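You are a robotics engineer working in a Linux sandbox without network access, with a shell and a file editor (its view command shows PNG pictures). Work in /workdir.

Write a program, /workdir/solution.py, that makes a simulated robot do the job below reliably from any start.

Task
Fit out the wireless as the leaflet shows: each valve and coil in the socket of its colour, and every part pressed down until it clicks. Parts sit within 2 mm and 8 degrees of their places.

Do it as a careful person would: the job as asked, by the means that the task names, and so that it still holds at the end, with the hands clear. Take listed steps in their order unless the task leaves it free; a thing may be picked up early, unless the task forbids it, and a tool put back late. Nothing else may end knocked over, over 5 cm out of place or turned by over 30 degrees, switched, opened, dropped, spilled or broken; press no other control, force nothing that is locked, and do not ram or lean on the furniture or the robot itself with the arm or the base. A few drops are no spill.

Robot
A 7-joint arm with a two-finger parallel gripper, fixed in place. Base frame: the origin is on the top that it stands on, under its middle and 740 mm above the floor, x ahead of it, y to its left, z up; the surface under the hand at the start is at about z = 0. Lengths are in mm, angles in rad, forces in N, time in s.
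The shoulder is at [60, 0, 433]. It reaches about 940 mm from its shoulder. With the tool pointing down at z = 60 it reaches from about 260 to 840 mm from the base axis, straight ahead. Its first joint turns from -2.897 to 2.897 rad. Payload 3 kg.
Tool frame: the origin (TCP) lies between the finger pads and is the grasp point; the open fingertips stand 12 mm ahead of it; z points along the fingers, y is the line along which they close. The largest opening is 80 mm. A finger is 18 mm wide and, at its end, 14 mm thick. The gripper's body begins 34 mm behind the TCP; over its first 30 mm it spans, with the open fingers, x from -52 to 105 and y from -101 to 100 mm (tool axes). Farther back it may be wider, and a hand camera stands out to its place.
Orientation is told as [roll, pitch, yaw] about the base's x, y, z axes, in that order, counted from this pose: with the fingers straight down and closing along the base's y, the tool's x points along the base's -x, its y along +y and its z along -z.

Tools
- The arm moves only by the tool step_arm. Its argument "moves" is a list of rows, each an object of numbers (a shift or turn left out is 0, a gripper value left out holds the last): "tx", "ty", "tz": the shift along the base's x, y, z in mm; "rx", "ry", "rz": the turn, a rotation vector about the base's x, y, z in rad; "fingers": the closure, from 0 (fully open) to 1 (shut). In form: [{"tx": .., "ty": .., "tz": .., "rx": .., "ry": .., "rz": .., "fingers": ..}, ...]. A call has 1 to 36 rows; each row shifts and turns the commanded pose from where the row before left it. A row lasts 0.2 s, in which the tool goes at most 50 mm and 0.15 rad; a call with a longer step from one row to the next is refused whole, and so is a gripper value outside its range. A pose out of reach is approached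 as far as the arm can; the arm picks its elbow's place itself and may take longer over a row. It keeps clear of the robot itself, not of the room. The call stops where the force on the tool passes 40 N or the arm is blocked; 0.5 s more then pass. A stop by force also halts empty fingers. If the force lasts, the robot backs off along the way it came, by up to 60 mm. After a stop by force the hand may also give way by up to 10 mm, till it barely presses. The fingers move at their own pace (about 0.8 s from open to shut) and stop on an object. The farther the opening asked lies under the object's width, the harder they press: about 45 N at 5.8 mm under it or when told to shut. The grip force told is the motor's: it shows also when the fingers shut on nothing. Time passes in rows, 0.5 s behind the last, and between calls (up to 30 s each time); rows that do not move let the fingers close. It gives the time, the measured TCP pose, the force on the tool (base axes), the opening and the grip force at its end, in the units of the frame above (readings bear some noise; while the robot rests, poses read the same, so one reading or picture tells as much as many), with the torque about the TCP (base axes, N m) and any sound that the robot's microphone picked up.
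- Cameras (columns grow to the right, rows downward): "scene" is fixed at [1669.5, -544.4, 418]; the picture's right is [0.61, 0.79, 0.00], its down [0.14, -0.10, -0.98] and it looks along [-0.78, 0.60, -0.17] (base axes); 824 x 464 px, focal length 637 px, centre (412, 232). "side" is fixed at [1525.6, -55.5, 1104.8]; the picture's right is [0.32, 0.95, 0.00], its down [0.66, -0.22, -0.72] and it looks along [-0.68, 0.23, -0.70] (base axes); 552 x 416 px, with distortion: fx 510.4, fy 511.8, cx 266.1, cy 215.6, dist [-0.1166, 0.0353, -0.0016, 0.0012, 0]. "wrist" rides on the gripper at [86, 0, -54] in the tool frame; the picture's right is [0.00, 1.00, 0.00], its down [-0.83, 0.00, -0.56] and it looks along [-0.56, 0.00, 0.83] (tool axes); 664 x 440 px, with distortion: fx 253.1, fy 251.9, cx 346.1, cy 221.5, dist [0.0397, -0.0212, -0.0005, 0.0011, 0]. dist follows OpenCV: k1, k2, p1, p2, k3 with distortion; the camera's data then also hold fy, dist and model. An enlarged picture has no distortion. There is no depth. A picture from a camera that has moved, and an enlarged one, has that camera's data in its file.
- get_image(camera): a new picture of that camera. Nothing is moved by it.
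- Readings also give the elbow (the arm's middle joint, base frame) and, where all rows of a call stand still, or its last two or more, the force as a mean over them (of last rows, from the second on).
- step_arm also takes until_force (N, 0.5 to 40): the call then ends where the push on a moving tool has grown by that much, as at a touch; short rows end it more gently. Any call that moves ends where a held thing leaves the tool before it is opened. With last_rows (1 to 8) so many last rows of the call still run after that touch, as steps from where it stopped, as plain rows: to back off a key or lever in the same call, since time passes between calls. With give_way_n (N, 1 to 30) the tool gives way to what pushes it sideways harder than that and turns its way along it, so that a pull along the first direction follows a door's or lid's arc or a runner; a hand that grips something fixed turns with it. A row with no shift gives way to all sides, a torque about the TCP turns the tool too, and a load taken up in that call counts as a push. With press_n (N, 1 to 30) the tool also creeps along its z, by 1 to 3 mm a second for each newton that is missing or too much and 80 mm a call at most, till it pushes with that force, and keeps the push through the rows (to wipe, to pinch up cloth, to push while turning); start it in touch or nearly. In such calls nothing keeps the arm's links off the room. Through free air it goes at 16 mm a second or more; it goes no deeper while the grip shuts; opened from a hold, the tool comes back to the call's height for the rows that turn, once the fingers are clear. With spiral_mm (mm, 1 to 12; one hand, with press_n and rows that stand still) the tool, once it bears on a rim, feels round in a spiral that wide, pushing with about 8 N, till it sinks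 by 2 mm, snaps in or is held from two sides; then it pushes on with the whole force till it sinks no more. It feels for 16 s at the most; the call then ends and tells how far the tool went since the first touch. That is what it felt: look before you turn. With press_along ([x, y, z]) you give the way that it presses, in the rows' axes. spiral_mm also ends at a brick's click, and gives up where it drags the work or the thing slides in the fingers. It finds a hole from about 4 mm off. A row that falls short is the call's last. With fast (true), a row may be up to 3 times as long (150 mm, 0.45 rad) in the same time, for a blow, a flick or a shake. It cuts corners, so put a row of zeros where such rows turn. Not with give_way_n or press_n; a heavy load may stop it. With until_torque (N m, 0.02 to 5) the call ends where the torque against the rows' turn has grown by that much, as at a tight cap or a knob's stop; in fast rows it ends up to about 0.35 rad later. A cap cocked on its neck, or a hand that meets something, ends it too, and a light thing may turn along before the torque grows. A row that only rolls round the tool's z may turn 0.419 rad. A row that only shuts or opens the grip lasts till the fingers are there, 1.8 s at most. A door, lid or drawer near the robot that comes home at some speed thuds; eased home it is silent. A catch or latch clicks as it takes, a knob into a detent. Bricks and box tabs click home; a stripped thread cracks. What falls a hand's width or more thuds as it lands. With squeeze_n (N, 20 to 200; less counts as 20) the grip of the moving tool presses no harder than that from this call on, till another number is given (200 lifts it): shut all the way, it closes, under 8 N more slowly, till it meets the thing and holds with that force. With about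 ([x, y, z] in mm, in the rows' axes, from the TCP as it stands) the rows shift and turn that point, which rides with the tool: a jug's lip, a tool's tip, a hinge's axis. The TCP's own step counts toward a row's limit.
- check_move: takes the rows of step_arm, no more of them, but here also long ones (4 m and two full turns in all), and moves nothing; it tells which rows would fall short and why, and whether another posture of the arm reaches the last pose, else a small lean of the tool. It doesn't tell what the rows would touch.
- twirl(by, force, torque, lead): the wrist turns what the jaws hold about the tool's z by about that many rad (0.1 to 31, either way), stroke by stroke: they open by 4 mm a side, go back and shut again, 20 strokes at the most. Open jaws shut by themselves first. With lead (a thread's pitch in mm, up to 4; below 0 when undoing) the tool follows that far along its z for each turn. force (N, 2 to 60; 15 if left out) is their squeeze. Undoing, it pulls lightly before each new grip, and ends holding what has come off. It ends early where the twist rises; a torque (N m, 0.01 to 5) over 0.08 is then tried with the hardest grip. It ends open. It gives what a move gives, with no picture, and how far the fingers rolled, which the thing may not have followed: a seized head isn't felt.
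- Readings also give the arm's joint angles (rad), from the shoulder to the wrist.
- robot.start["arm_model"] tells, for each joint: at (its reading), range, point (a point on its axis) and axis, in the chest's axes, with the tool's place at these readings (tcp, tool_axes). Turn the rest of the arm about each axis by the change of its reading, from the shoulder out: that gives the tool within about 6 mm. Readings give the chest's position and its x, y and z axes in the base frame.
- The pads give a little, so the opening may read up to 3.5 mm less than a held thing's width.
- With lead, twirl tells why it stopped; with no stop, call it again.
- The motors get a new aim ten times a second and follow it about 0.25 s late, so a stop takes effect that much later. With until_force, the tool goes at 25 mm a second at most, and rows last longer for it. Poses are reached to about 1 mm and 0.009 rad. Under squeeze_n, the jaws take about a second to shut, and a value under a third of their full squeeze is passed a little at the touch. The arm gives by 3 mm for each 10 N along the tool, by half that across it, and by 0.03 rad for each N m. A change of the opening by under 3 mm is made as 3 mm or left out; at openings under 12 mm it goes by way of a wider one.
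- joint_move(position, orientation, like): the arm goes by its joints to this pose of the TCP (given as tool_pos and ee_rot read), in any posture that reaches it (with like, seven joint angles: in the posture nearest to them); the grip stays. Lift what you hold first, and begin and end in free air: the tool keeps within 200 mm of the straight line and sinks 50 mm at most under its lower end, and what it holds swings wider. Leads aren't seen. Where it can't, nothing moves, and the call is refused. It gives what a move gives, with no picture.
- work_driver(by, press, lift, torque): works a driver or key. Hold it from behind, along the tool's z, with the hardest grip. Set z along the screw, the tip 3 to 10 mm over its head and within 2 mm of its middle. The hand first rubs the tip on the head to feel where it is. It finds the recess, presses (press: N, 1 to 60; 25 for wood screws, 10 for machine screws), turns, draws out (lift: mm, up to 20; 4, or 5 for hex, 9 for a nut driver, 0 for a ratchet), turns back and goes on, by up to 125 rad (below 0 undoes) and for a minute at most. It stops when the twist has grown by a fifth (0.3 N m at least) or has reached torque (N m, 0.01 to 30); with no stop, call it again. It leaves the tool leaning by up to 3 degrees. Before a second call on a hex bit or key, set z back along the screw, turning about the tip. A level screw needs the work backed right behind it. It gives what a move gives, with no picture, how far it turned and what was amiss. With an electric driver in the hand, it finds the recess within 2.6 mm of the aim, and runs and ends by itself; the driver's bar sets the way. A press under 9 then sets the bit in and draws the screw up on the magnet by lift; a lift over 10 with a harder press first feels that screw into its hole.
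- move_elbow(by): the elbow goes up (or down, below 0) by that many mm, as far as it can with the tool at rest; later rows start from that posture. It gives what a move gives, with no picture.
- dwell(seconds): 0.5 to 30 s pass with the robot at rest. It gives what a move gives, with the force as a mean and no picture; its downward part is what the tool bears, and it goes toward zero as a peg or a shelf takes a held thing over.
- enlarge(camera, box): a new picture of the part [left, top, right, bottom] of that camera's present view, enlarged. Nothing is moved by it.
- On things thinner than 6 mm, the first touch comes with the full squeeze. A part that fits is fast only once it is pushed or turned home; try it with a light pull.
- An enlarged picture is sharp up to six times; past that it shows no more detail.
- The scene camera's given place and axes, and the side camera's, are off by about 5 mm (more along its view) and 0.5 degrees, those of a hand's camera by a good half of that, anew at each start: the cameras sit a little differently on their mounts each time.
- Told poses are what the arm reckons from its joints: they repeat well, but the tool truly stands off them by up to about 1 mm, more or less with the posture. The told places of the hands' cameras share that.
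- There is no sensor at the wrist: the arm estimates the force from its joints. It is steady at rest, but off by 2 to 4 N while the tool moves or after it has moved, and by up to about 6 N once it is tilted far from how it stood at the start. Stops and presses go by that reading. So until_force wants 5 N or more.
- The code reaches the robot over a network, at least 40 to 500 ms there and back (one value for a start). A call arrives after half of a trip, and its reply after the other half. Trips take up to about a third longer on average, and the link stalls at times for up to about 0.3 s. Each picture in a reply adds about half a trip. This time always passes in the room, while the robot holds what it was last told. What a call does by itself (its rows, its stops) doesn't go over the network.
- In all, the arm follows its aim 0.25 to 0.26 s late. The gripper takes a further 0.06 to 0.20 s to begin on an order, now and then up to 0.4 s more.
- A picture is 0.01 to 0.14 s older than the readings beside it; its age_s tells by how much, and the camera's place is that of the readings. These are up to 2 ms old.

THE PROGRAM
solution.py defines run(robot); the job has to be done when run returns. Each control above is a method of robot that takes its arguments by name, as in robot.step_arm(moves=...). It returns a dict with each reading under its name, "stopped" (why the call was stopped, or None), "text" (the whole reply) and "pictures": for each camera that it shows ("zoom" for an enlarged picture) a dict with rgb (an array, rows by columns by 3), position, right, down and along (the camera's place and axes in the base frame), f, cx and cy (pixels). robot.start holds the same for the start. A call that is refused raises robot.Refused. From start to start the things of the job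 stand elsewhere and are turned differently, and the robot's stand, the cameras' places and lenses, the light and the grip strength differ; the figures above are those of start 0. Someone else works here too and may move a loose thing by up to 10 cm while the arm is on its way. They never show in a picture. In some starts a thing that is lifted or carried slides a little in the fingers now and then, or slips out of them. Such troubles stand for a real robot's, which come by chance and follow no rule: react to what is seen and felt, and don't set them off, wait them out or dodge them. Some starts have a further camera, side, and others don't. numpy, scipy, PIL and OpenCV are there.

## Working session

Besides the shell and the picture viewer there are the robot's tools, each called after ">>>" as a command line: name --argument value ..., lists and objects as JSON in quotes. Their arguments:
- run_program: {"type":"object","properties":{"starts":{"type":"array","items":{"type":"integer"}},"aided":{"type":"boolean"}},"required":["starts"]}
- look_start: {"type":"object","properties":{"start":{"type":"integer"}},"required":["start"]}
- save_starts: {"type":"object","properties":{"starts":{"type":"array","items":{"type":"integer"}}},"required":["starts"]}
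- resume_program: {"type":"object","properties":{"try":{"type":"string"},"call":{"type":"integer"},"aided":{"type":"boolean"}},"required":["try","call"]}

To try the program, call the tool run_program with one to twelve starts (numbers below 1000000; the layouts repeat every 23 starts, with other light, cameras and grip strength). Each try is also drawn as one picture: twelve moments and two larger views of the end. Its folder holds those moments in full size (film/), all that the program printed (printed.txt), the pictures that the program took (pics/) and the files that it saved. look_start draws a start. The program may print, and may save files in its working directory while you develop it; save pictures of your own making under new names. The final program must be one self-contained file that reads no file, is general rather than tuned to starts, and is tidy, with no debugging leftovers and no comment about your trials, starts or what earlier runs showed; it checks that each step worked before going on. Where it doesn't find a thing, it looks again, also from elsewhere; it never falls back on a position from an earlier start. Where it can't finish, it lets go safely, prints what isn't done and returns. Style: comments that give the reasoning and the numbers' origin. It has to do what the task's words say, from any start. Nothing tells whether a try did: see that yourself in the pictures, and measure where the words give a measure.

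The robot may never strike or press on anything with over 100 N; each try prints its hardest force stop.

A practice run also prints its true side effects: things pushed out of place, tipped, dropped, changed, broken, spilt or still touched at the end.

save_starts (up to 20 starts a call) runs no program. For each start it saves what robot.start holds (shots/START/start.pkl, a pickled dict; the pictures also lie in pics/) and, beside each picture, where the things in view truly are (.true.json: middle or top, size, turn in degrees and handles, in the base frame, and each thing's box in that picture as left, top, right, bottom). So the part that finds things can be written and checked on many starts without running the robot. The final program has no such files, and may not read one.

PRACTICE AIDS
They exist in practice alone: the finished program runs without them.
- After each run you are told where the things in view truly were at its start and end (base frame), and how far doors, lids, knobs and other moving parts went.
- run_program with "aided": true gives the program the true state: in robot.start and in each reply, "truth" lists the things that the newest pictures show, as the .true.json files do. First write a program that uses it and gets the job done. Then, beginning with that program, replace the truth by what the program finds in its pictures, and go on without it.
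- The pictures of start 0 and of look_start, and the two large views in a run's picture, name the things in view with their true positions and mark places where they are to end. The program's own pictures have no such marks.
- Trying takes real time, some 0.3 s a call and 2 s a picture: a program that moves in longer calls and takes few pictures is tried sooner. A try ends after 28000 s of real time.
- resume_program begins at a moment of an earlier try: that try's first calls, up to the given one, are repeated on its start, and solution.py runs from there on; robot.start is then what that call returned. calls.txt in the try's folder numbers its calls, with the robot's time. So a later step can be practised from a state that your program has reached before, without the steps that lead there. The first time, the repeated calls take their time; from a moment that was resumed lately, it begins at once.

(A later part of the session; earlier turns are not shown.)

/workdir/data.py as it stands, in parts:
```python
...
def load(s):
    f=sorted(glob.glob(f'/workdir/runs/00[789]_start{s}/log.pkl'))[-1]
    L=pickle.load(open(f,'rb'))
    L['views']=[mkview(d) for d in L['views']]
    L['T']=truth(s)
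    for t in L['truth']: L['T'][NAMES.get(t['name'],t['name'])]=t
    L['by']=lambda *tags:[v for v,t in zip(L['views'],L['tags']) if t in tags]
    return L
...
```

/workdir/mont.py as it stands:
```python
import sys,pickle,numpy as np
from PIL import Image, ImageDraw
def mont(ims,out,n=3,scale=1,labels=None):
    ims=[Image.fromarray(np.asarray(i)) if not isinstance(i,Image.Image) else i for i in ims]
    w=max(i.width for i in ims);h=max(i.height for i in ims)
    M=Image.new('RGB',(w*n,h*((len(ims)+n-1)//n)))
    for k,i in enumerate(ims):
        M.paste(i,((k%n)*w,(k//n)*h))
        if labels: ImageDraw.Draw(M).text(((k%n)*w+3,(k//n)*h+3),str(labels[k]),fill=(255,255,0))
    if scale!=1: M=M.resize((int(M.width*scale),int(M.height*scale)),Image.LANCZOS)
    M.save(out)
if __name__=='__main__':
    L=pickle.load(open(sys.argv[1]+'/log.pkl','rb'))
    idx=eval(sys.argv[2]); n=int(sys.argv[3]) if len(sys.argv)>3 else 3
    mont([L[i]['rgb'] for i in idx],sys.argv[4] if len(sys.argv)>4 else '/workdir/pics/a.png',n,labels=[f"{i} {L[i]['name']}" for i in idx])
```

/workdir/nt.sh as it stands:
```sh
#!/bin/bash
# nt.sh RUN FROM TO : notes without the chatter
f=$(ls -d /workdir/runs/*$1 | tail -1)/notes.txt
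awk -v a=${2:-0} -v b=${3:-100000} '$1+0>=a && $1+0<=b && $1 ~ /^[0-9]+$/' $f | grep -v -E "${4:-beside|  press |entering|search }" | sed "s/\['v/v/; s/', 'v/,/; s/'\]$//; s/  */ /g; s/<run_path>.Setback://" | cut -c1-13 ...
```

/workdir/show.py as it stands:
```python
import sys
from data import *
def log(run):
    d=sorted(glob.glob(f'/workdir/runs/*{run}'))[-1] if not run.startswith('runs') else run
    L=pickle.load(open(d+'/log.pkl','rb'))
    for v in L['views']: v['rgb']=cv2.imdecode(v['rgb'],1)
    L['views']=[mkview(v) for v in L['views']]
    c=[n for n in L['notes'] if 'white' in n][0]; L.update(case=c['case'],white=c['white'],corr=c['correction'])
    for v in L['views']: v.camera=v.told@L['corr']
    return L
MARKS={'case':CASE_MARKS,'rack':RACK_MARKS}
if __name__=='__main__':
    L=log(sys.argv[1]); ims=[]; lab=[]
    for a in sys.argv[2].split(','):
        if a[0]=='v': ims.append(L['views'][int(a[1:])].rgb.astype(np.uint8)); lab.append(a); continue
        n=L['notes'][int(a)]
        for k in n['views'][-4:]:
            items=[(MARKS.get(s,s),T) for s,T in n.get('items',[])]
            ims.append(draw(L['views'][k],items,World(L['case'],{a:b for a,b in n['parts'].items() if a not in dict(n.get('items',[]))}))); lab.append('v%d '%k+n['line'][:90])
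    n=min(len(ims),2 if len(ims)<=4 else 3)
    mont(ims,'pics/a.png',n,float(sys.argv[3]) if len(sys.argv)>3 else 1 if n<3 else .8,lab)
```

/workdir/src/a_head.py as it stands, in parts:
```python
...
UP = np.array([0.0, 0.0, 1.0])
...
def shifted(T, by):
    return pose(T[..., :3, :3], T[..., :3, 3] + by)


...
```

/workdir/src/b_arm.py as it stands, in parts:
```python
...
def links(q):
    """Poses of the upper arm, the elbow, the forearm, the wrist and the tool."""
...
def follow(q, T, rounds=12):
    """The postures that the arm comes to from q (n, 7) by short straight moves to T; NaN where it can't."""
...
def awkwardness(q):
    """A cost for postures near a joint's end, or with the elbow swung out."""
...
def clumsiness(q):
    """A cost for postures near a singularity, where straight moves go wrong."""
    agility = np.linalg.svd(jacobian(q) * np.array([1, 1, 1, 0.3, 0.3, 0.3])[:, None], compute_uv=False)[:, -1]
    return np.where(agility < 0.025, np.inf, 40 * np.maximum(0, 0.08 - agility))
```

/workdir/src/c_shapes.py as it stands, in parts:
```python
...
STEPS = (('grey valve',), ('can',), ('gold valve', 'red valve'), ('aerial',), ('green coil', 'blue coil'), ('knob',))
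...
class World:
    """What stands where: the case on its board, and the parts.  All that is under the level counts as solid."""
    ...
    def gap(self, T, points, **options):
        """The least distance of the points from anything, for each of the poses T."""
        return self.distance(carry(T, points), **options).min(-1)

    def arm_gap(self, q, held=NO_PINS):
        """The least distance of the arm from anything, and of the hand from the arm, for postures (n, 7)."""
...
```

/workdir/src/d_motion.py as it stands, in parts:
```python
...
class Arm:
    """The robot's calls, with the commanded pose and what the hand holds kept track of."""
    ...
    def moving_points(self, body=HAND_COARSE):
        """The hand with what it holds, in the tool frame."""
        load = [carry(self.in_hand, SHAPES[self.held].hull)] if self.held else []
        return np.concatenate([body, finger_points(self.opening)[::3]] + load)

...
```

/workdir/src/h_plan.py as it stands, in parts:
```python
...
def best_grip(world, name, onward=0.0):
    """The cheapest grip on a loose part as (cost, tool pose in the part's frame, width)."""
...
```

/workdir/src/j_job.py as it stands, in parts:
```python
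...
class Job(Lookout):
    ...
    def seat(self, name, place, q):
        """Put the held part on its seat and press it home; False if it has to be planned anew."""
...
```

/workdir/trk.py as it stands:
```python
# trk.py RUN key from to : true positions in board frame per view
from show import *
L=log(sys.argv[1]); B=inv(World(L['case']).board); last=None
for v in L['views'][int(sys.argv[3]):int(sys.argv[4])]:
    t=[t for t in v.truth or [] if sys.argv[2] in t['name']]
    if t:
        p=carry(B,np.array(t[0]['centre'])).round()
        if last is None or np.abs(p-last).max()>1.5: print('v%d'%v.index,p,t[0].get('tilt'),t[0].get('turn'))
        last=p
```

>>> run_program --starts '[12,13,14,2,7,9]' --aided true

```text
start 12: the program ran to its end; ended at 2207 s after 908 calls; force stops 0; side effects: none; picture: runs/021_start12/film.png
truly, at the start (base frame, mm): grey radio valve middle [538.0, 77.0, 19.0], turned -87.0 degrees; gold radio valve middle [525.0, 14.0, 19.0], turned -2.0 degrees; red radio valve middle [626.0, 279.0, 60.0], turned 45.0 degrees; green tuning coil middle [618.0, 160.0, 23.0], turned -91.0 degrees; blue tuning coil middle [685.0, 301.0, 29.0], turned -158.0 degrees; frame aerial middle [653.0, 442.0, 22.0], turned -129.0 degrees; screening can middle [293.0, 28.0, 36.0], turned 123.0 degrees; tuning knob middle [247.0, 136.0, 24.0], turned -41.0 degrees; beige work board middle [438.0, 240.0, 12.0], turned 45.0 degrees
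truly, at the end (base frame, mm): grey radio valve middle [297.0, 244.0, 109.0], turned 135.0 degrees; gold radio valve middle [346.0, 294.0, 116.0], turned -45.0 degrees; red radio valve middle [393.0, 340.0, 116.0], turned 135.0 degrees; green tuning coil middle [352.0, 189.0, 104.0], turned 45.0 degrees; blue tuning coil middle [401.0, 238.0, 110.0], turned 45.0 degrees; frame aerial middle [440.0, 388.0, 142.0], turned -135.0 degrees; screening can middle [297.0, 244.0, 115.0], turned -19.0 degrees; tuning knob middle [471.0, 308.0, 82.0], turned 155.0 degrees; wireless case middle [393.0, 287.0, 46.0], turned 45.0 degrees; beige work board middle [439.0, 241.0, 12.0], turned 45.0 degrees
Setback: the grey valve left the fingers
Setback: the grey valve left the fingers
Setback: the aerial left the fingers
Setback: the blue coil left the fingers
Setback: the hand met something at the aerial
Setback: the aerial left the fingers
Setback: the aerial left the fingers
Setback: the green coil left the fingers
Setback: the blue coil left the fingers
Setback: the hand met something at the blue coil
Setback: the blue coil left the fingers
All parts are seated and have clicked.
seated 8 setbacks 11 sim 2206 real 3053 cpu 419 views 263

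start 13: the program ran to its end; ended at 2733 s after 1102 calls; force stops 0; side effects: none; picture: runs/021_start13/film.png
truly, at the start (base frame, mm): grey radio valve middle [465.0, -30.0, 26.0], turned 154.0 degrees; gold radio valve middle [731.0, 23.0, 19.0], turned -65.0 degrees; red radio valve middle [654.0, 249.0, 29.0], turned -141.0 degrees; green tuning coil middle [573.0, 228.0, 37.0], turned -135.0 degrees; blue tuning coil middle [558.0, 25.0, 19.0], turned -22.0 degrees; frame aerial middle [671.0, 388.0, 16.0], turned 35.0 degrees; screening can middle [285.0, -44.0, 36.0], turned 88.0 degrees; tuning knob middle [246.0, 82.0, 24.0], turned 47.0 degrees; wireless case middle [392.0, 216.0, 46.0], turned 45.0 degrees; beige work board middle [438.0, 170.0, 12.0], turned 45.0 degrees
truly, at the end (base frame, mm): grey radio valve middle [297.0, 174.0, 109.0], turned 135.0 degrees; gold radio valve middle [346.0, 223.0, 116.0], turned 135.0 degrees; red radio valve middle [393.0, 270.0, 116.0], turned -45.0 degrees; green tuning coil middle [352.0, 118.0, 104.0], turned -135.0 degrees; blue tuning coil middle [401.0, 168.0, 110.0], turned 45.0 degrees; frame aerial middle [440.0, 317.0, 142.0], turned -136.0 degrees; screening can middle [297.0, 174.0, 115.0], turned -63.0 degrees; tuning knob middle [246.0, 82.0, 24.0], turned 47.0 degrees; beige work board middle [439.0, 170.0, 12.0], turned 45.0 degrees; wireless case middle [393.0, 216.0, 46.0], turned 45.0 degrees
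Setback: the can left the fingers
Setback: a move was stopped (None)
Setback: the aerial left the fingers
Setback: the aerial left the fingers
Setback: the blue coil left the fingers
Setback: the blue coil left the fingers
Setback: a move was stopped (None)
Setback: the blue coil left the fingers
Setback: the blue coil left the fingers
Setback: the blue coil left the fingers
Setback: the hand met something at the blue coil
Setback: the blue coil left the fingers
Setback: the blue coil left the fingers
Setback: no way out into the open
Setback: no way out into the open
Setback: no way out into the open
Setback: no way out into the open
Setback: no way out into the open
Setback: no way out into the open
Setback: no way out into the open
Setback: no way out into the open
Setback: no way out into the open
Setback: no way out into the open
Setback: no way out into the open
Setback: no way out into the open
Setback: no way out into the open
Setback: no way out into the open
Setback: no way out into the open
Too many setbacks with one part.
Not fitted: knob
seated 7 setbacks 28 sim 2732 real 3862 cpu 552 views 320

start 14: the program ran to its end; ended at 1920 s after 877 calls; force stops 0; side effects: wl can on the floor; picture: runs/021_start14/film.png
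truly, at the start (base frame, mm): grey radio valve middle [432.0, -108.0, 26.0], turned -22.0 degrees; gold radio valve middle [762.0, 301.0, 29.0], turned 177.0 degrees; red radio valve middle [729.0, 255.0, 29.0], turned -146.0 degrees; green tuning coil middle [688.0, -95.0, 19.0], turned -50.0 degrees; blue tuning coil middle [698.0, 84.0, 23.0], turned 10.0 degrees; frame aerial middle [724.0, 359.0, 25.0], turned -78.0 degrees; screening can middle [368.0, 32.0, 36.0], turned 127.0 degrees; tuning knob middle [297.0, -38.0, 24.0], turned -161.0 degrees
truly, at the end (base frame, mm): grey radio valve middle [367.0, 174.0, 109.0], turned -44.0 degrees; gold radio valve middle [417.0, 223.0, 116.0], turned 135.0 degrees; red radio valve middle [464.0, 270.0, 116.0], turned -45.0 degrees; green tuning coil middle [422.0, 118.0, 104.0], turned -135.0 degrees; blue tuning coil middle [472.0, 168.0, 110.0], turned 45.0 degrees; frame aerial middle [511.0, 317.0, 142.0], turned -135.0 degrees; screening can middle [-404.0, 721.0, -715.0], turned 155.0 degrees; tuning knob middle [541.0, 237.0, 82.0], turned 73.0 degrees; wireless case middle [463.0, 216.0, 46.0], turned 45.0 degrees; beige work board middle [509.0, 170.0, 12.0], turned 45.0 degrees
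Setback: the grey valve left the fingers
Setback: the arm came to an unfit posture
Setback: the grey valve left the fingers
Setback: the grey valve left the fingers
Setback: the grey valve left the fingers
Setback: the red valve left the fingers
Setback: the red valve left the fingers
Setback: the aerial left the fingers
Setback: the hand met something at the aerial
Setback: the aerial left the fingers
Setback: the aerial left the fingers
Setback: the blue coil is not where it was
Setback: a move was stopped (None)
Setback: the blue coil left the fingers
All parts are seated and have clicked.
seated 7 setbacks 14 sim 1919 real 2625 cpu 393 views 255

start 2: the program ran to its end; ended at 1707 s after 761 calls; force stops 0; side effects: none; picture: runs/021_start2/film.png
truly, at the start (base frame, mm): grey radio valve middle [381.0, -383.0, 26.0], turned 90.0 degrees; gold radio valve middle [282.0, -440.0, 19.0], turned -157.0 degrees; red radio valve middle [640.0, -345.0, 60.0], turned 0.0 degrees; green tuning coil middle [628.0, -436.0, 19.0], turned -175.0 degrees; blue tuning coil middle [471.0, -393.0, 29.0], turned 79.0 degrees; frame aerial middle [786.0, -271.0, 20.0], turned -145.0 degrees; screening can middle [211.0, -228.0, 35.0], turned 116.0 degrees; tuning knob middle [245.0, -145.0, 24.0], turned 0.0 degrees; wireless case middle [480.0, -175.0, 46.0], turned 0.0 degrees; beige work board middle [480.0, -240.0, 12.0], turned 0.0 degrees
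truly, at the end (base frame, mm): grey radio valve middle [382.0, -137.0, 109.0], turned -180.0 degrees; gold radio valve middle [452.0, -137.0, 116.0], turned -90.0 degrees; red radio valve middle [519.0, -137.0, 116.0], turned 91.0 degrees; green tuning coil middle [382.0, -215.0, 104.0], turned 0.0 degrees; blue tuning coil middle [452.0, -215.0, 110.0], turned 0.0 degrees; frame aerial middle [585.0, -137.0, 142.0], turned -180.0 degrees; screening can middle [382.0, -137.0, 115.0], turned 71.0 degrees; tuning knob middle [550.0, -215.0, 82.0], turned 102.0 degrees; wireless case middle [480.0, -175.0, 46.0], turned 0.0 degrees; beige work board middle [480.0, -240.0, 12.0], turned 0.0 degrees
Setback: the grey valve left the fingers
Setback: the grey valve left the fingers
Setback: the can left the fingers
Setback: the hand met something on its way in
Setback: the can is not where it was
Setback: the gold valve left the fingers
Setback: the gold valve left the fingers
Setback: the aerial left the fingers
Setback: the green coil left the fingers
Setback: the green coil left the fingers
Setback: the green coil left the fingers
All parts are seated and have clicked.
seated 8 setbacks 11 sim 1707 real 2340 cpu 350 views 228

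start 7: the program ran to its end; ended at 2785 s after 1429 calls; force stops 0; side effects: none; picture: runs/021_start7/film.png
truly, at the start (base frame, mm): grey radio valve middle [548.0, -65.0, 16.0], turned 105.0 degrees; gold radio valve middle [421.0, -60.0, 29.0], turned -153.0 degrees; red radio valve middle [601.0, 280.0, 29.0], turned 127.0 degrees; green tuning coil middle [587.0, 107.0, 29.0], turned 137.0 degrees; blue tuning coil middle [695.0, 87.0, 19.0], turned 115.0 degrees; frame aerial middle [709.0, 392.0, 18.0], turned 175.0 degrees; screening can middle [338.0, 54.0, 36.0], turned 111.0 degrees; tuning knob middle [269.0, 122.0, 24.0], turned 171.0 degrees; wireless case middle [428.0, 251.0, 46.0], turned 45.0 degrees; beige work board middle [474.0, 205.0, 12.0], turned 45.0 degrees
truly, at the end (base frame, mm): grey radio valve middle [332.0, 209.0, 109.0], turned -135.0 degrees; gold radio valve middle [381.0, 258.0, 116.0], turned 45.0 degrees; red radio valve middle [429.0, 305.0, 116.0], turned 45.0 degrees; green tuning coil middle [387.0, 154.0, 104.0], turned -135.0 degrees; blue tuning coil middle [436.0, 203.0, 110.0], turned -135.0 degrees; frame aerial middle [475.0, 352.0, 142.0], turned -135.0 degrees; screening can middle [332.0, 209.0, 115.0], turned 60.0 degrees; tuning knob middle [496.0, -118.0, 14.0], turned 120.0 degrees; beige work board middle [474.0, 205.0, 12.0], turned 45.0 degrees; green work board middle [527.0, -46.0, -293.0], turned 45.0 degrees; wireless case middle [428.0, 251.0, 46.0], turned 45.0 degrees
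Setback: the grey valve left the fingers
Setback: the can left the fingers
Setback: the red valve left the fingers
Setback: the red valve left the fingers
Setback: the red valve left the fingers
Setback: a move was stopped (None)
Setback: the red valve left the fingers
Setback: the aerial left the fingers
Setback: the aerial left the fingers
Setback: the aerial left the fingers
Setback: the aerial left the fingers
Setback: the aerial left the fingers
Setback: the green coil left the fingers
Setback: the blue coil left the fingers
Setback: the knob left the fingers
Setback: no place to set the knob down
Setback: no place to set the knob down
Setback: no place to set the knob down
Setback: no place to set the knob down
Setback: no place to set the knob down
Setback: no place to set the knob down
Setback: no place to set the knob down
Setback: no place to set the knob down
Setback: no place to set the knob down
Setback: no place to set the knob down
Setback: no place to set the knob down
Setback: no place to set the knob down
Setback: no place to set the knob down
Setback: no place to set the knob down
Too many setbacks with one part.
Not fitted: knob
seated 7 setbacks 29 sim 2784 real 3826 cpu 624 views 496

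start 9: the program ran to its end; ended at 1660 s after 844 calls; force stops 0; side effects: none; picture: runs/021_start9/film.png
truly, at the start (base frame, mm): grey radio valve middle [655.0, -123.0, 16.0], turned -44.0 degrees; gold radio valve middle [640.0, 91.0, 29.0], turned 126.0 degrees; red radio valve middle [731.0, 294.0, 29.0], turned 109.0 degrees; green tuning coil middle [793.0, 186.0, 19.0], turned 148.0 degrees; blue tuning coil middle [766.0, 138.0, 19.0], turned 17.0 degrees; frame aerial middle [727.0, 381.0, 19.0], turned -107.0 degrees; screening can middle [370.0, 0.0, 36.0], turned 133.0 degrees; tuning knob middle [276.0, 71.0, 24.0], turned 45.0 degrees; wireless case middle [463.0, 216.0, 46.0], turned 45.0 degrees; beige work board middle [509.0, 170.0, 12.0], turned 45.0 degrees
truly, at the end (base frame, mm): grey radio valve middle [367.0, 173.0, 109.0], turned 44.0 degrees; gold radio valve middle [416.0, 222.0, 116.0], turned 45.0 degrees; red radio valve middle [463.0, 269.0, 116.0], turned 135.0 degrees; green tuning coil middle [422.0, 118.0, 104.0], turned -136.0 degrees; blue tuning coil middle [472.0, 168.0, 110.0], turned -134.0 degrees; frame aerial middle [511.0, 317.0, 142.0], turned -135.0 degrees; screening can middle [367.0, 173.0, 115.0], turned 115.0 degrees; tuning knob middle [541.0, 237.0, 82.0], turned 101.0 degrees; wireless case middle [463.0, 216.0, 46.0], turned 45.0 degrees; beige work board middle [509.0, 170.0, 12.0], turned 45.0 degrees
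Setback: the grey valve does not go in
Setback: the grey valve left the fingers
Setback: dev: caught again
Setback: the gold valve left the fingers
Setback: the gold valve left the fingers
Setback: the aerial left the fingers
Setback: the aerial left the fingers
Setback: the aerial left the fingers
Setback: the green coil does not go in
All parts are seated and have clicked.
seated 8 setbacks 9 sim 1660 real 2495 cpu 381 views 255
```

```bash
cd /workdir && grep -n "SETBACK\|DROP\|LOST" runs/021_start13/notes.txt | cut -d: -f2- | cut -c1-150 | head -30; n=$(grep "no way out" runs/021_start13/notes.txt | head -1 | cut -d' ' -f1); ./nt.sh 021_start13 $((n-14)) $((n+8))
```

```text
68 t366 ## DROP can at [-103.  -14.  210.] axis [1.  0.1 0. ] v [15. 17. 12.] -> [-125.   64.   96.] 83 
69 t375 !! SETBACK <run_path>.Dropped: the can left the fingers 
185 t807 !! SETBACK <run_path>.Setback: a move was stopped (None) 
195 t851 !! SETBACK <run_path>.Dropped: the aerial left the fingers 
223 t1006 ## DROP aerial at [ 35. -40. 157.] axis [0. 0. 1.] v [28. 57. 25.] -> [ 15. -22.  67.] 42 
224 t1016 !! SETBACK <run_path>.Dropped: the aerial left the fingers 
307 t1336 ## DROP blue coil at [ -21. -144.   72.] axis [-0.4 -0.9  0.1] v [-3. 23. 11.] -> [  25. -314.   19.] 90 
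308 t1345 !! SETBACK <run_path>.Dropped: the blue coil left the fingers 
322 t1450 ## DROP blue coil at [-15. -84. 114.] axis [ 0.5 -0.5  0.7] v [-8. 56. 16.] -> [ 42. -40.  29.] 90 
323 t1460 !! SETBACK <run_path>.Dropped: the blue coil left the fingers 
328 t1523 !! SETBACK <run_path>.Setback: a move was stopped (None) 
346 t1628 ## DROP blue coil at [ 59. -14. 121.] axis [0.7 0.4 0.6] v [-44.  19.  12.] -> [152. -28.  29.] 90 
347 t1637 !! SETBACK <run_path>.Dropped: the blue coil left the fingers 
377 t1795 ## DROP blue coil at [-19. -12. 142.] axis [0. 0. 1.] v [-14.  58.  30.] -> [-61. -58.  34.] 71 
378 t1805 !! SETBACK <run_path>.Dropped: the blue coil left the fingers 
393 t1908 ## DROP blue coil at [-33.  11. 153.] axis [0.1 0.2 1. ] v [ 5. 13.  6.] -> [-93. -40.  29.] 90 
394 t1918 !! SETBACK <run_path>.Dropped: the blue coil left the fingers 
404 t2003 !! SETBACK <run_path>.Setback: the hand met something at the blue coil 
416 t2054 ## DROP blue coil at [-65. -58. 113.] axis [-0.1 -0.9  0.4] v [11. -9.  2.] -> [ -8. -37.  29.] 90 
417 t2063 !! SETBACK <run_path>.Dropped: the blue coil left the fingers 
436 t2207 ## DROP blue coil at [-11.  17. 141.] axis [0.2 0.1 1. ] v [-41.  19.  13.] -> [37. 39. 87.] 90 
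437 t2216 !! SETBACK <run_path>.Dropped: the blue coil left the fingers 
483 t2425 !! SETBACK <run_path>.Setback: no way out into the open 
489 t2447 !! SETBACK <run_path>.Setback: no way out into the open 
495 t2468 !! SETBACK <run_path>.Setback: no way out into the open 
501 t2490 !! SETBACK <run_path>.Setback: no way out into the open 
507 t2511 !! SETBACK <run_path>.Setback: no way out into the open 
513 t2534 !! SETBACK <run_path>.Setback: no way out into the open 
519 t2555 !! SETBACK <run_path>.Setback: no way out into the open 
525 t2577 !! SETBACK <run_path>.Setback: no way out into the open 
470 t2394 touched [-0.63 0.24 1.03] [1.1 0.4 1.2] 
471 t2394 in blue coil [0, 0] 0 [ 0.33 -0.4 ] [ 0.98 -0.2 ] False 
476 t2400 pressed blue coil True [-0.79 0.18 -0.09] [ 1.5 -1.5 2.9] 
477 t2403 check blue coil 0.58 1.89 10.58 [0.46 1.15 0.04] v289
478 t2403 == next knob [] 
479 t2417 inspect knob 0.81 37.44 0.66 0.22 v290,291
480 t2417 grip knob 14.51 h28 a-10 t-90 27.26 
481 t2423 escape None [ 0.24 0.75 -0.33 2.1 0.57 1.61 0.74] [-0.58 0.5 0.59 2.92 -2.53 0.45 -0.66] 
482 t2425 swing None [ 0.2 0.73 -0.36 2.02 0.52 1.7 0.76] [-0.58 0.5 0.59 2.92 -2.53 0.45 -0.66] 
483 t2425 !! SETBACK  no way out into the open 
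484 t2427 == next knob [] 
485 t2439 inspect knob 0.88 37.49 0.65 0.17 v292,293
486 t2439 grip knob 20.54 h28 a-10 t-90 27.26 
487 t2445 escape None [ 0.24 0.75 -0.33 2.1 0.57 1.6 0.74] [-0.57 0.5 0.59 2.92 -2.53 0.45 -0.66] 
488 t2447 swing None [ 0.2 0.73 -0.36 2.03 0.52 1.69 0.76] [-0.57 0.5 0.59 2.92 -2.53 0.45 -0.66] 
489 t2447 !! SETBACK  no way out into the open 
490 t2449 == next knob [] 
491 t2460 inspect knob 0.88 37.25 0.66 0.11 v294,295
```

```bash
cd /workdir && n=$(grep "no place to set" runs/021_start7/notes.txt | head -1 | cut -d' ' -f1); ./nt.sh 021_start7 $((n-26)) $((n+12)); echo; n=$(grep "LOST" runs/021_start14/notes.txt | head -1 | cut -d' ' -f1); ./nt.sh 021_start14 $((n-22)) $((n+3))
```

```text
500 t2264 swing None [ 0.7 0.81 0.7 2.15 -0.94 2. 0.06] [-0.25 0.53 0.12 2.61 1.09 0.7 -0.08] 
501 t2273 before knob 47.30 0.69 2.06 [ 1. -0.56 0.06] 1.16 v302
502 t2277 at grip [-0.14 -0.1 0. ] [ 0. -0. -0.] [ 1.4 0.6 -1.3] 
503 t2278 gripped 25.40 27.30 [ 1.3 0.7 -1.2] 36.20 
504 t2281 held knob 0.63 False 1.13 h16 a80 t110 v303,304
505 t2281 seat costs inf 
506 t2281 park knob [-338.04 -306.51 26.9 ] [0.87 0.5 0. ] 
507 t2289 held knob 0.54 False 0.21 h16 a80 t110 v305,306
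508 t2296 == next knob [] 
509 t2308 inspect knob 1.85 33.29 0.56 27.78 v307,308
510 t2308 grip knob 15.59 h1 a-120 t-80 54.00 
511 t2316 before knob 74.00 0.62 1.91 [ 0.59 -0.08 -0.26] 0.74 v309
512 t2320 at grip [-0.12 0.3 -0.38] [0. 0. 0.] [-1.8 -1.5 0.9] 
513 t2321 gripped 49.90 54.00 [-1.3 -1.3 0.7] 36.10 
514 t2323 held knob 0.60 False 1.30 h1 a-120 t-80 v310,311
515 t2323 seat costs inf 
516 t2323 park knob [-203.49 -273.04 26.9 ] [-0.5 0.87 0. ] 
517 t2327 held knob 0.61 False 1.11 h1 a-120 t-80 v312,313
518 t2333 == next knob [] 
519 t2345 inspect knob 2.08 43.03 0.73 46.14 v314,315
520 t2345 grip knob 15.84 h1 a130 t90 54.00 
521 t2352 before knob 74.00 0.61 2.91 [ 0.3 -0.61 0.1 ] 0.69 v316
522 t2355 at grip [-0.38 0.08 0.28] [-0. 0. -0.] [-1.2 1.9 -2.9] 
523 t2357 gripped 52.70 54.00 [-1.5 1.7 -2.8] 35.90 
524 t2358 held knob 0.50 False 1.78 h1 a135 t90 v317,318
525 t2358 seat costs inf 
526 t2358 !! SETBACK  no place to set the knob down 
527 t2358 held knob 0.50 False 1.50 h1 a135 t90 v319,320
528 t2358 held knob 0.50 False 1.52 h1 a135 t90 v321,322
529 t2358 held knob 0.50 False 1.46 h1 a135 t90 v323,324
530 t2358 held knob 0.50 False 1.49 h1 a135 t90 v325,326
531 t2366 == next knob [] 
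532 t2376 inspect knob 2.01 41.86 0.73 3.78 v327,328
533 t2376 grip knob 15.84 h1 a130 t-80 54.00 
534 t2382 before knob 74.00 0.59 2.93 [-0.07 0.4 -0.45] 0.61 v329
535 t2386 at grip [0.42 0.17 0.3 ] [-0. -0. 0.] [-2.4 -2. 1.8] 
536 t2388 gripped 51.60 54.00 [ 0.3 -4.7 1.8] 36.20 
537 t2389 held knob 0.51 False 2.53 h2 a135 t-80 v330,331
538 t2389 seat costs inf 

60 t344 stopped stopped in row 1: the held thing left the tool; the commanded pose is now the measured one take move 
61 t344 !! SETBACK <run_path>.Dropped: the grey valve left the fingers 
62 t348 escape None [-0.28 0.05 0.41 2.92 -1.9 -0.01 -1.68] [ 0.2 -0.17 0.15 2.63 -0.29 0.51 -1.75] 
64 t386 inspect grey valve 2.05 36.50 0.59 2.00 v49,50
65 t386 spin grey valve -10 42.20 all -10 41.30 
66 t386 == next grey valve [] 
67 t397 inspect grey valve 2.02 36.51 0.59 0.15 v51,52
68 t397 spin grey valve 0 46.89 all 0 88.19 
70 t397 grip grey valve 18.72 h40 a100 t120 32.00 
71 t402 escape None [-1.21 0.63 0.54 2.74 0.59 0.8 -0.74] [ 1.65 0.69 -0.67 2.74 2.39 0.37 -1.86] 
72 t404 swing None [-1.18 0.43 0.68 2.52 0.66 1.12 -0.51] [ 1.65 0.69 -0.67 2.74 2.39 0.37 -1.86] 
73 t415 before grey valve 52.00 0.66 1.82 [ 0.48 1.16 -0.14] 1.31 v53
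74 t418 at grip [ 0.15 -0.35 -0.34] [-0. -0. 0.01] [-0.3 -0.4 -0.6] 
75 t420 gripped 30.30 32.00 [-0.5 -0.5 -0.9] 40.30 
76 t423 spin grey valve 0 49.22 all 0 58.22 
77 t423 held grey valve 0.46 True 0.57 h40 a99 t119 v54,55
78 t423 seat costs inf 
79 t423 park grey valve [-420.16 -305.15 15.96] [0. 1. 0.] 
80 t430 ## DROP grey valve at [-182. -86. 98.] axis [ 1. 0.1 -0. ] v [-51. -44. -10.] -> [-163. -45. 26.] 90 
81 t439 !! SETBACK <run_path>.Dropped: the grey valve left the fingers 
82 t446 ## LOST can 
83 t446 escape None [ 1.9 0.58 -1.5 2.31 0.45 0.84 -2.29] [ 2.07 0.19 -0.93 2.42 -0.75 1.2 -0.43] 
84 t449 swing None [ 1.9 0.58 -1.5 2.31 0.46 0.84 -2.29] [ 2.07 0.19 -0.93 2.42 -0.75 1.2 -0.43] 
```

```bash
cd /workdir && ./nt.sh 021_start14 22 62 'spin|at grip|seat costs'; python trk.py 021_start14 can 0 58 | awk '{k=$2$3$4$5$6; if(k!=p)print; p=k}' | head -30
```

```text
22 t164 == next grey valve [] 
23 t177 escape None [ 0.98 1.2 -1.32 2.52 1.61 1.36 -2.91] [ 0.19 0.31 -0.19 2.62 -1.51 0.47 -2.11] 
24 t181 swing None [ 0.98 1.2 -1.32 2.52 1.61 1.36 -2.91] [ 0.19 0.31 -0.19 2.62 -1.51 0.47 -2.11] 
25 t191 inspect grey valve 1.58 33.37 0.65 0.33 v25,26
27 t191 beside can 1.65 38.38 0.77 2.43 v25,26
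28 t191 grip grey valve 2.21 h40 a45 t110 32.00 
29 t207 before grey valve 52.00 0.58 2.51 [ 0.36 -0.45 -0.01] 0.78 v27
31 t212 gripped 30.70 32.00 [-0.7 -2.3 0.3] 40.50 
33 t214 held grey valve 0.60 True 1.98 h41 a46 t113 v28,29
35 t227 ## DROP grey valve at [-94. 95. 146.] axis [-0. 0. 1.] v [-20. 38. -1.] -> [-192. 117. 26.] 90 
36 t236 !! SETBACK <run_path>.Dropped: the grey valve left the fingers 
37 t261 search grey valve 2.24 56.83 0.47 v34,35
38 t275 inspect grey valve 2.04 36.46 0.58 1.92 v36,37
40 t275 == next grey valve [] 
41 t292 inspect grey valve 1.86 33.23 0.58 0.53 v38,39
43 t292 beside can 0.99 16.06 0.06 1.72 v38,39
44 t292 beside knob 1.82 13.63 0.75 0.53 v38,39
45 t292 grip grey valve 16.87 h10 a90 t60 32.00 
46 t297 escape None [-0.86 0.46 0.38 2.79 0.79 0.82 -1.03] [ 1.01 0.53 -0.19 2.69 2.33 0.07 -2.05] 
47 t299 swing None [-0.79 0.38 0.42 2.53 0.74 1.05 -0.75] [ 1.01 0.53 -0.19 2.69 2.33 0.07 -2.05] 
48 t304 !! SETBACK  the arm came to an unfit posture 
49 t305 == next grey valve [] 
50 t320 inspect grey valve 1.86 33.24 0.58 0.25 v40,41
52 t320 beside can 1.01 16.41 0.07 2.64 v40,41
53 t320 beside knob 1.90 13.56 0.76 0.60 v40,41
54 t320 grip grey valve 17.17 h40 a-100 t-120 32.00 
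55 t325 escape None [-0.13 0.44 -0.24 2.75 1.06 1.05 -1.21] [-0.45 0.57 0.56 2.75 -2.42 0.37 -1.27] 
56 t327 swing None [-0.1 0.36 -0.24 2.5 0.94 1.22 -0.89] [-0.45 0.57 0.56 2.75 -2.42 0.37 -1.27] 
57 t337 before grey valve 52.00 0.62 1.94 [-0.22 -0.72 -0.62] 1.13 v42
59 t342 gripped 30.30 32.00 [-0.5 0. -0.2] 39.60 
60 t344 stopped stopped in row 1: the held thing left the tool; the commanded pose is now the measured one take move 
61 t344 !! SETBACK <run_path>.Dropped: the grey valve left the fingers 
62 t348 escape None [-0.28 0.05 0.41 2.92 -1.9 -0.01 -1.68] [ 0.2 -0.17 0.15 2.63 -0.29 0.51 -1.75] 
v0 [-197.    2.   36.] 90 None
v30 [-198.   -3.   36.] 90 None
v56 [-256. 1035. -715.] 90 None
```

```bash
cd /workdir && grep -n "knob" runs/021_start7/notes.txt | cut -d: -f2- | grep -v "held\|before" | cut -c1-140 | head -36
```

```text
7 t38 search knob 1.94 61.28 0.54 ['v7', 'v8']
20 t155 inspect knob 1.43 38.12 0.67 0.73 ['v21', 'v22']
72 t344   beside knob 0.74 31.46 0.64 0.42 ['v47', 'v48']
85 t439   beside knob 0.57 15.11 0.61 0.92 ['v60', 'v61']
108 t519   beside knob 1.76 14.75 0.59 1.06 ['v69', 'v70']
206 t996   beside knob 1.76 29.75 0.66 0.34 ['v123', 'v124']
215 t1020   beside knob 1.66 30.00 0.66 0.38 ['v125', 'v126']
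243 t1172   beside knob 1.57 15.43 0.63 0.51 ['v140', 'v141']
352 t1716   beside knob 1.69 13.57 0.52 1.61 ['v216', 'v217']
420 t1928   beside knob 1.23 33.78 0.63 0.50 ['v254', 'v255']
482 t2152 == next knob [] 
483 t2164 inspect knob 1.16 38.32 0.67 0.36 ['v287', 'v288']
484 t2164 grip knob 1.93 h22 a10 t150 27.26 
492 t2192   escape knob [-0.76  0.64  0.7   2.81 -2.37  0.34  1.16] [ 0.08  0.5   0.43  2.21 -0.16  0.61 -2.26] 
493 t2198 !! SETBACK <run_path>.Dropped: the knob left the fingers 
494 t2227 search knob 2.03 64.49 0.49 ['v296', 'v297']
495 t2242 inspect knob 2.10 38.50 0.67 1.03 ['v298', 'v299']
496 t2242 == next knob [] 
497 t2258 inspect knob 2.14 38.41 0.68 0.03 ['v300', 'v301']
498 t2258 grip knob 17.94 h15 a80 t110 27.30 
506 t2281 park knob [-338.04 -306.51   26.9 ] [0.87 0.5  0.  ] 
508 t2296 == next knob [] 
509 t2308 inspect knob 1.85 33.29 0.56 27.78 ['v307', 'v308']
510 t2308 grip knob 15.59 h1 a-120 t-80 54.00 
516 t2323 park knob [-203.49 -273.04   26.9 ] [-0.5   0.87  0.  ] 
518 t2333 == next knob [] 
519 t2345 inspect knob 2.08 43.03 0.73 46.14 ['v314', 'v315']
520 t2345 grip knob 15.84 h1 a130 t90 54.00 
526 t2358 !! SETBACK <run_path>.Setback: no place to set the knob down 
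531 t2366 == next knob [] 
532 t2376 inspect knob 2.01 41.86 0.73 3.78 ['v327', 'v328']
533 t2376 grip knob 15.84 h1 a130 t-80 54.00 
539 t2389 !! SETBACK <run_path>.Setback: no place to set the knob down 
544 t2397 == next knob [] 
545 t2406 inspect knob 2.01 41.82 0.71 2.90 ['v340', 'v341']
546 t2406 grip knob 15.84 h1 a130 t90 54.00 
```

```bash
cd /workdir && python trk.py 021_start14 can 28 58 | tr '\n' ';' ; python show.py 021_start14 43,v54,v55,v56,v53 0.6
```

```text
v28 [-197.    2.   36.] 90 None;v30 [-198.   -3.   36.] 90 None;v56 [-256. 1035. -715.] 90 None;
```

View /workdir/pics/a.png

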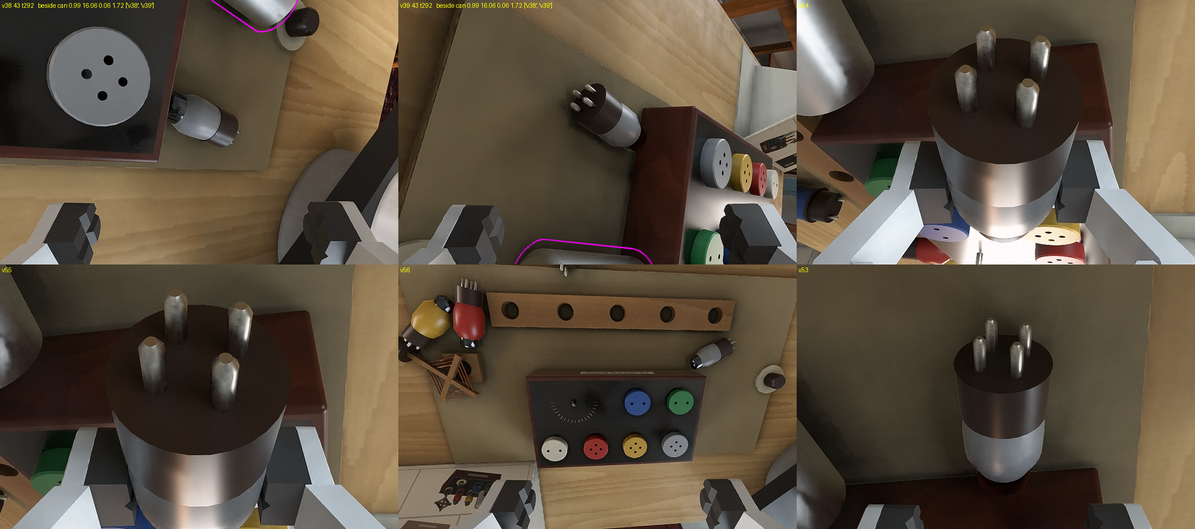

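```bash
cd /workdir && python trk.py 021_start7 knob 285 330 | tr '\n' ';'; cat t33.py; cat t28.py
```

```text
v285 [-203.   86.   24.] 0 None;v290 [-203.   86.   80.] 0 None;v292 [-187.   -7.   27.] 123 None;v303 [-187.   -6.   92.] 123 None;v305 [-325. -310.   51.] 90 None;v307 [-327. -301.   17.] 123 None;v310 [-327. -301.   41.] 123 None;v312 [-202. -260.   50.] 90 None;v314 [-195. -229.   14.] 180 None;v317 [-195. -229.   38.] 180 None;v327 [-195. -230.   14.] 180 None;from data import *
import time,sys
gt=pickle.load(open('gt.pkl','rb'))
for s in map(int,sys.argv[1:]):
    W=World(gt[s]['case'],gt[s]['parts']); out=[]; seated=[]; t=time.time()
    try:
      for name in [n for st in STEPS for n in st]:
        for _ in range(6):
            if name not in W.parts or can_take(W,name): break
            loose=[k for k in W.parts if k not in seated]
            other,push=way_to_free(W,name,loose,[])
            if push: W=W.with_part(other,shifted(W.parts[other],push[2]-6*unit(push[2]))); out.append(f'push {other} for {name}')
            else: W=W.without(other); out.append(f'move {other} for {name}')
        else: out.append('STUCK '+name)
        W=W.with_part(name,W.seat(name)); seated.append(name)
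    except Setback as e: out.append('!!'+str(e))
    print(s,out,'%.0fs'%(time.time()-t),flush=True)
# offline: random fallen poses -> is there a way?
from data import *
import sys,time
np.set_printoptions(suppress=True,precision=2,linewidth=200)
gt=pickle.load(open('gt.pkl','rb'))
def cases():
    out=[]
    for s in range(23):
        g=gt[s]; out.append(g['case'] if isinstance(g,dict) and 'case' in g else g[0])
    return out
CASES=cases()
def fallen(name,rng):
    shape=SHAPES[name]; case=CASES[rng.integers(23)]
    step=next(k for k,n in enumerate(STEPS) if name in n)
    W=World(case); W=World(case,{n:W.seat(n) for ns in STEPS[:step+1] for n in ns if n!=name})
    while True:
        xy=rng.uniform((-260,-130),(260,200))
        if name=='knob':
            R=[np.eye(3),turn(1,np.pi),turn(1,121*DEG)][rng.integers(3)]
        elif shape.bars: R=turn(1,np.pi/2+np.arctan2(12,115))@turn(2,np.pi/2+np.pi*rng.integers(2))
        elif name=='can' and rng.random()<0.2: R=np.eye(3)
        else: R=turn(1,np.pi/2)@turn(2,rng.uniform(0,7))
        T=pose(turn(2,rng.uniform(0,7))@R)@pose(p=-shape.middle)
        T=shifted(T,np.r_[xy,(10 if xy[1]<165 else 0)-carry(T,shape.hull)[:,2].min()])
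        T=W.board@T
        g=W.gap(T,shape.hull,floor=False)
        if g>-0.5 and (g<12 or rng.random()<0.15): return W.with_part(name,T)
if __name__=='__main__':
    rng=np.random.default_rng(int(sys.argv[1])); bad=[]
    for name in sys.argv[3:]:
        name=name.replace('_',' '); res=[]
        for i in range(int(sys.argv[2])):
            W=fallen(name,rng); t=time.time()
            r='take' if can_take(W,name) else 'push' if best_push(W,name) else 'NONE'
            res.append(r)
            T=inv(W.board)@W.parts[name]
            if r=='NONE': bad.append((name,W.case,W.parts)); print('  ',name,carry(T,SHAPES[name].middle).round(),T[:3,2].round(1),'base',carry(W.parts[name],SHAPES[name].middle).round(),'%.0fs'%(time.time()-t),flush=True)
        print(name,{k:res.count(k) for k in set(res)},flush=True)
    pickle.dump(bad,open('bad%s.pkl'%sys.argv[1],'wb'))
```

```bash
cd /workdir && cat > t35.py <<'E'
from data import *
import sys
gt=pickle.load(open('gt.pkl','rb'))
order=[n for st in STEPS for n in st]
for s in map(int,sys.argv[1:]):
    W=World(gt[s]['case'],gt[s]['parts']); out=[]
    for k,name in enumerate(order):
        if name not in W.parts: continue
        step=next(k for k, names in enumerate(STEPS) if name in names)
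        earlier=[n for names in STEPS[:step + 1] for n in names if n != name]
        F=World(W.case,{**{n:W.seat(n) for n in earlier},name:W.parts[name]})
        a=best_grip(F,name)[0]; b=best_grip(World(W.case,{name:W.parts[name]}),name)[0]
        if a>3.5: out.append('%s %.1f/%.1f'%(name,a,b))
    print(s,out,flush=True)
E
nproc; (python t35.py 0 1 2 3 4 5 & python t35.py 6 7 8 9 10 11 & python t35.py 12 13 14 15 16 17 & python t35.py 18 19 20 21 22; wait) | sort -n
```

```text
2
0 ['red valve 4.1/4.1']
1 ['grey valve 3.9/3.9', 'can inf/inf', 'gold valve inf/inf', 'green coil inf/inf', 'knob inf/4.6']
2 ['grey valve 5.4/5.4', 'aerial 7.4/7.4']
3 ['gold valve inf/inf', 'aerial 4.9/4.9']
4 ['green coil inf/inf']
5 []
6 ['grey valve 6.1/6.1']
7 ['aerial 4.1/4.1']
8 ['gold valve 4.0/4.0', 'aerial 4.1/4.1', 'blue coil inf/inf']
9 ['aerial 9.0/9.0']
10 []
11 ['green coil inf/inf', 'knob inf/4.8']
12 ['knob 3.6/1.3']
13 ['aerial 6.2/6.2', 'knob 4.2/2.6']
14 ['aerial 6.4/6.4']
15 ['grey valve 4.8/4.8', 'knob inf/1.6']
16 ['aerial 4.9/4.9']
17 []
18 []
19 ['aerial 7.0/7.0']
20 ['green coil inf/inf']
21 ['aerial 3.5/3.5']
22 ['blue coil inf/inf']
```

```bash
cd /workdir && cat > t36.py <<'E'
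from show import *
np.set_printoptions(suppress=True, precision=2, linewidth=200)
L=log('021_start13'); n=L['notes'][482]
W=World(L['case'],n['parts'])
arm=Arm.__new__(Arm); arm.held=None; arm.opening=47.0; arm.q=n['q']
q=n['goal']; T=links(q)[-1]
print(T, n['inner'])
pts=arm.moving_points()
print(W.gap(T,pts), W.arm_gap(q[None]), clumsiness(q[None]), awkwardness(q[None]))
for h in range(0,200,20):
    t=shifted(T,h*UP); qq=follow(q[None],t[None]); print(h,W.gap(t,pts,within=60.),qq, W.arm_gap(np.nan_to_num(qq)), clumsiness(np.nan_to_num(qq)))
E
python t36.py; python show.py 021_start13 479 0.7
```

```text
[[  0.99   0.     0.17 237.54]
 [  0.    -1.     0.    82.08]
 [  0.17  -0.    -0.99  82.74]
 [  0.     0.     0.     1.  ]] [[  0.99   0.     0.17 245.21]
 [  0.    -1.     0.    82.29]
 [  0.17  -0.    -0.99  38.4 ]
 [  0.     0.     0.     1.  ]]
17.089836 [5.18] [0.] [3.22]
0 17.089836 [[-0.58  0.5   0.59  2.92 -2.53  0.45 -0.66]] [5.18] [0.]
20 18.359262 [[-0.59  0.39  0.64  2.95 -2.49  0.37 -0.65]] [5.18] [0.]
40 21.571104 [[-0.61  0.27  0.69  2.97 -2.46  0.28 -0.64]] [5.18] [0.45]
60 26.114544 [[-0.63  0.14  0.74  2.99 -2.43  0.17 -0.62]] [5.18] [1.24]
80 26.114544 [[-0.63  0.01  0.79  3.   -2.43  0.04 -0.56]] [5.18] [2.06]
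100 26.114544 [[-0.56 -0.12  0.76  3.   -2.47 -0.08 -0.46]] [5.18] [inf]
120 26.114544 [[-0.49 -0.23  0.72  2.99 -2.49 -0.19 -0.41]] [5.18] [1.99]
140 26.114544 [[-0.48 -0.34  0.7   2.99 -2.47 -0.3  -0.42]] [4.22] [1.33]
160 26.114544 [[-0.47 -0.44  0.69  2.99 -2.47 -0.41 -0.41]] [5.18] [0.67]
180 26.114544 [[-0.47 -0.54  0.68  2.98 -2.48 -0.51 -0.4 ]] [1.12] [0.07]
```

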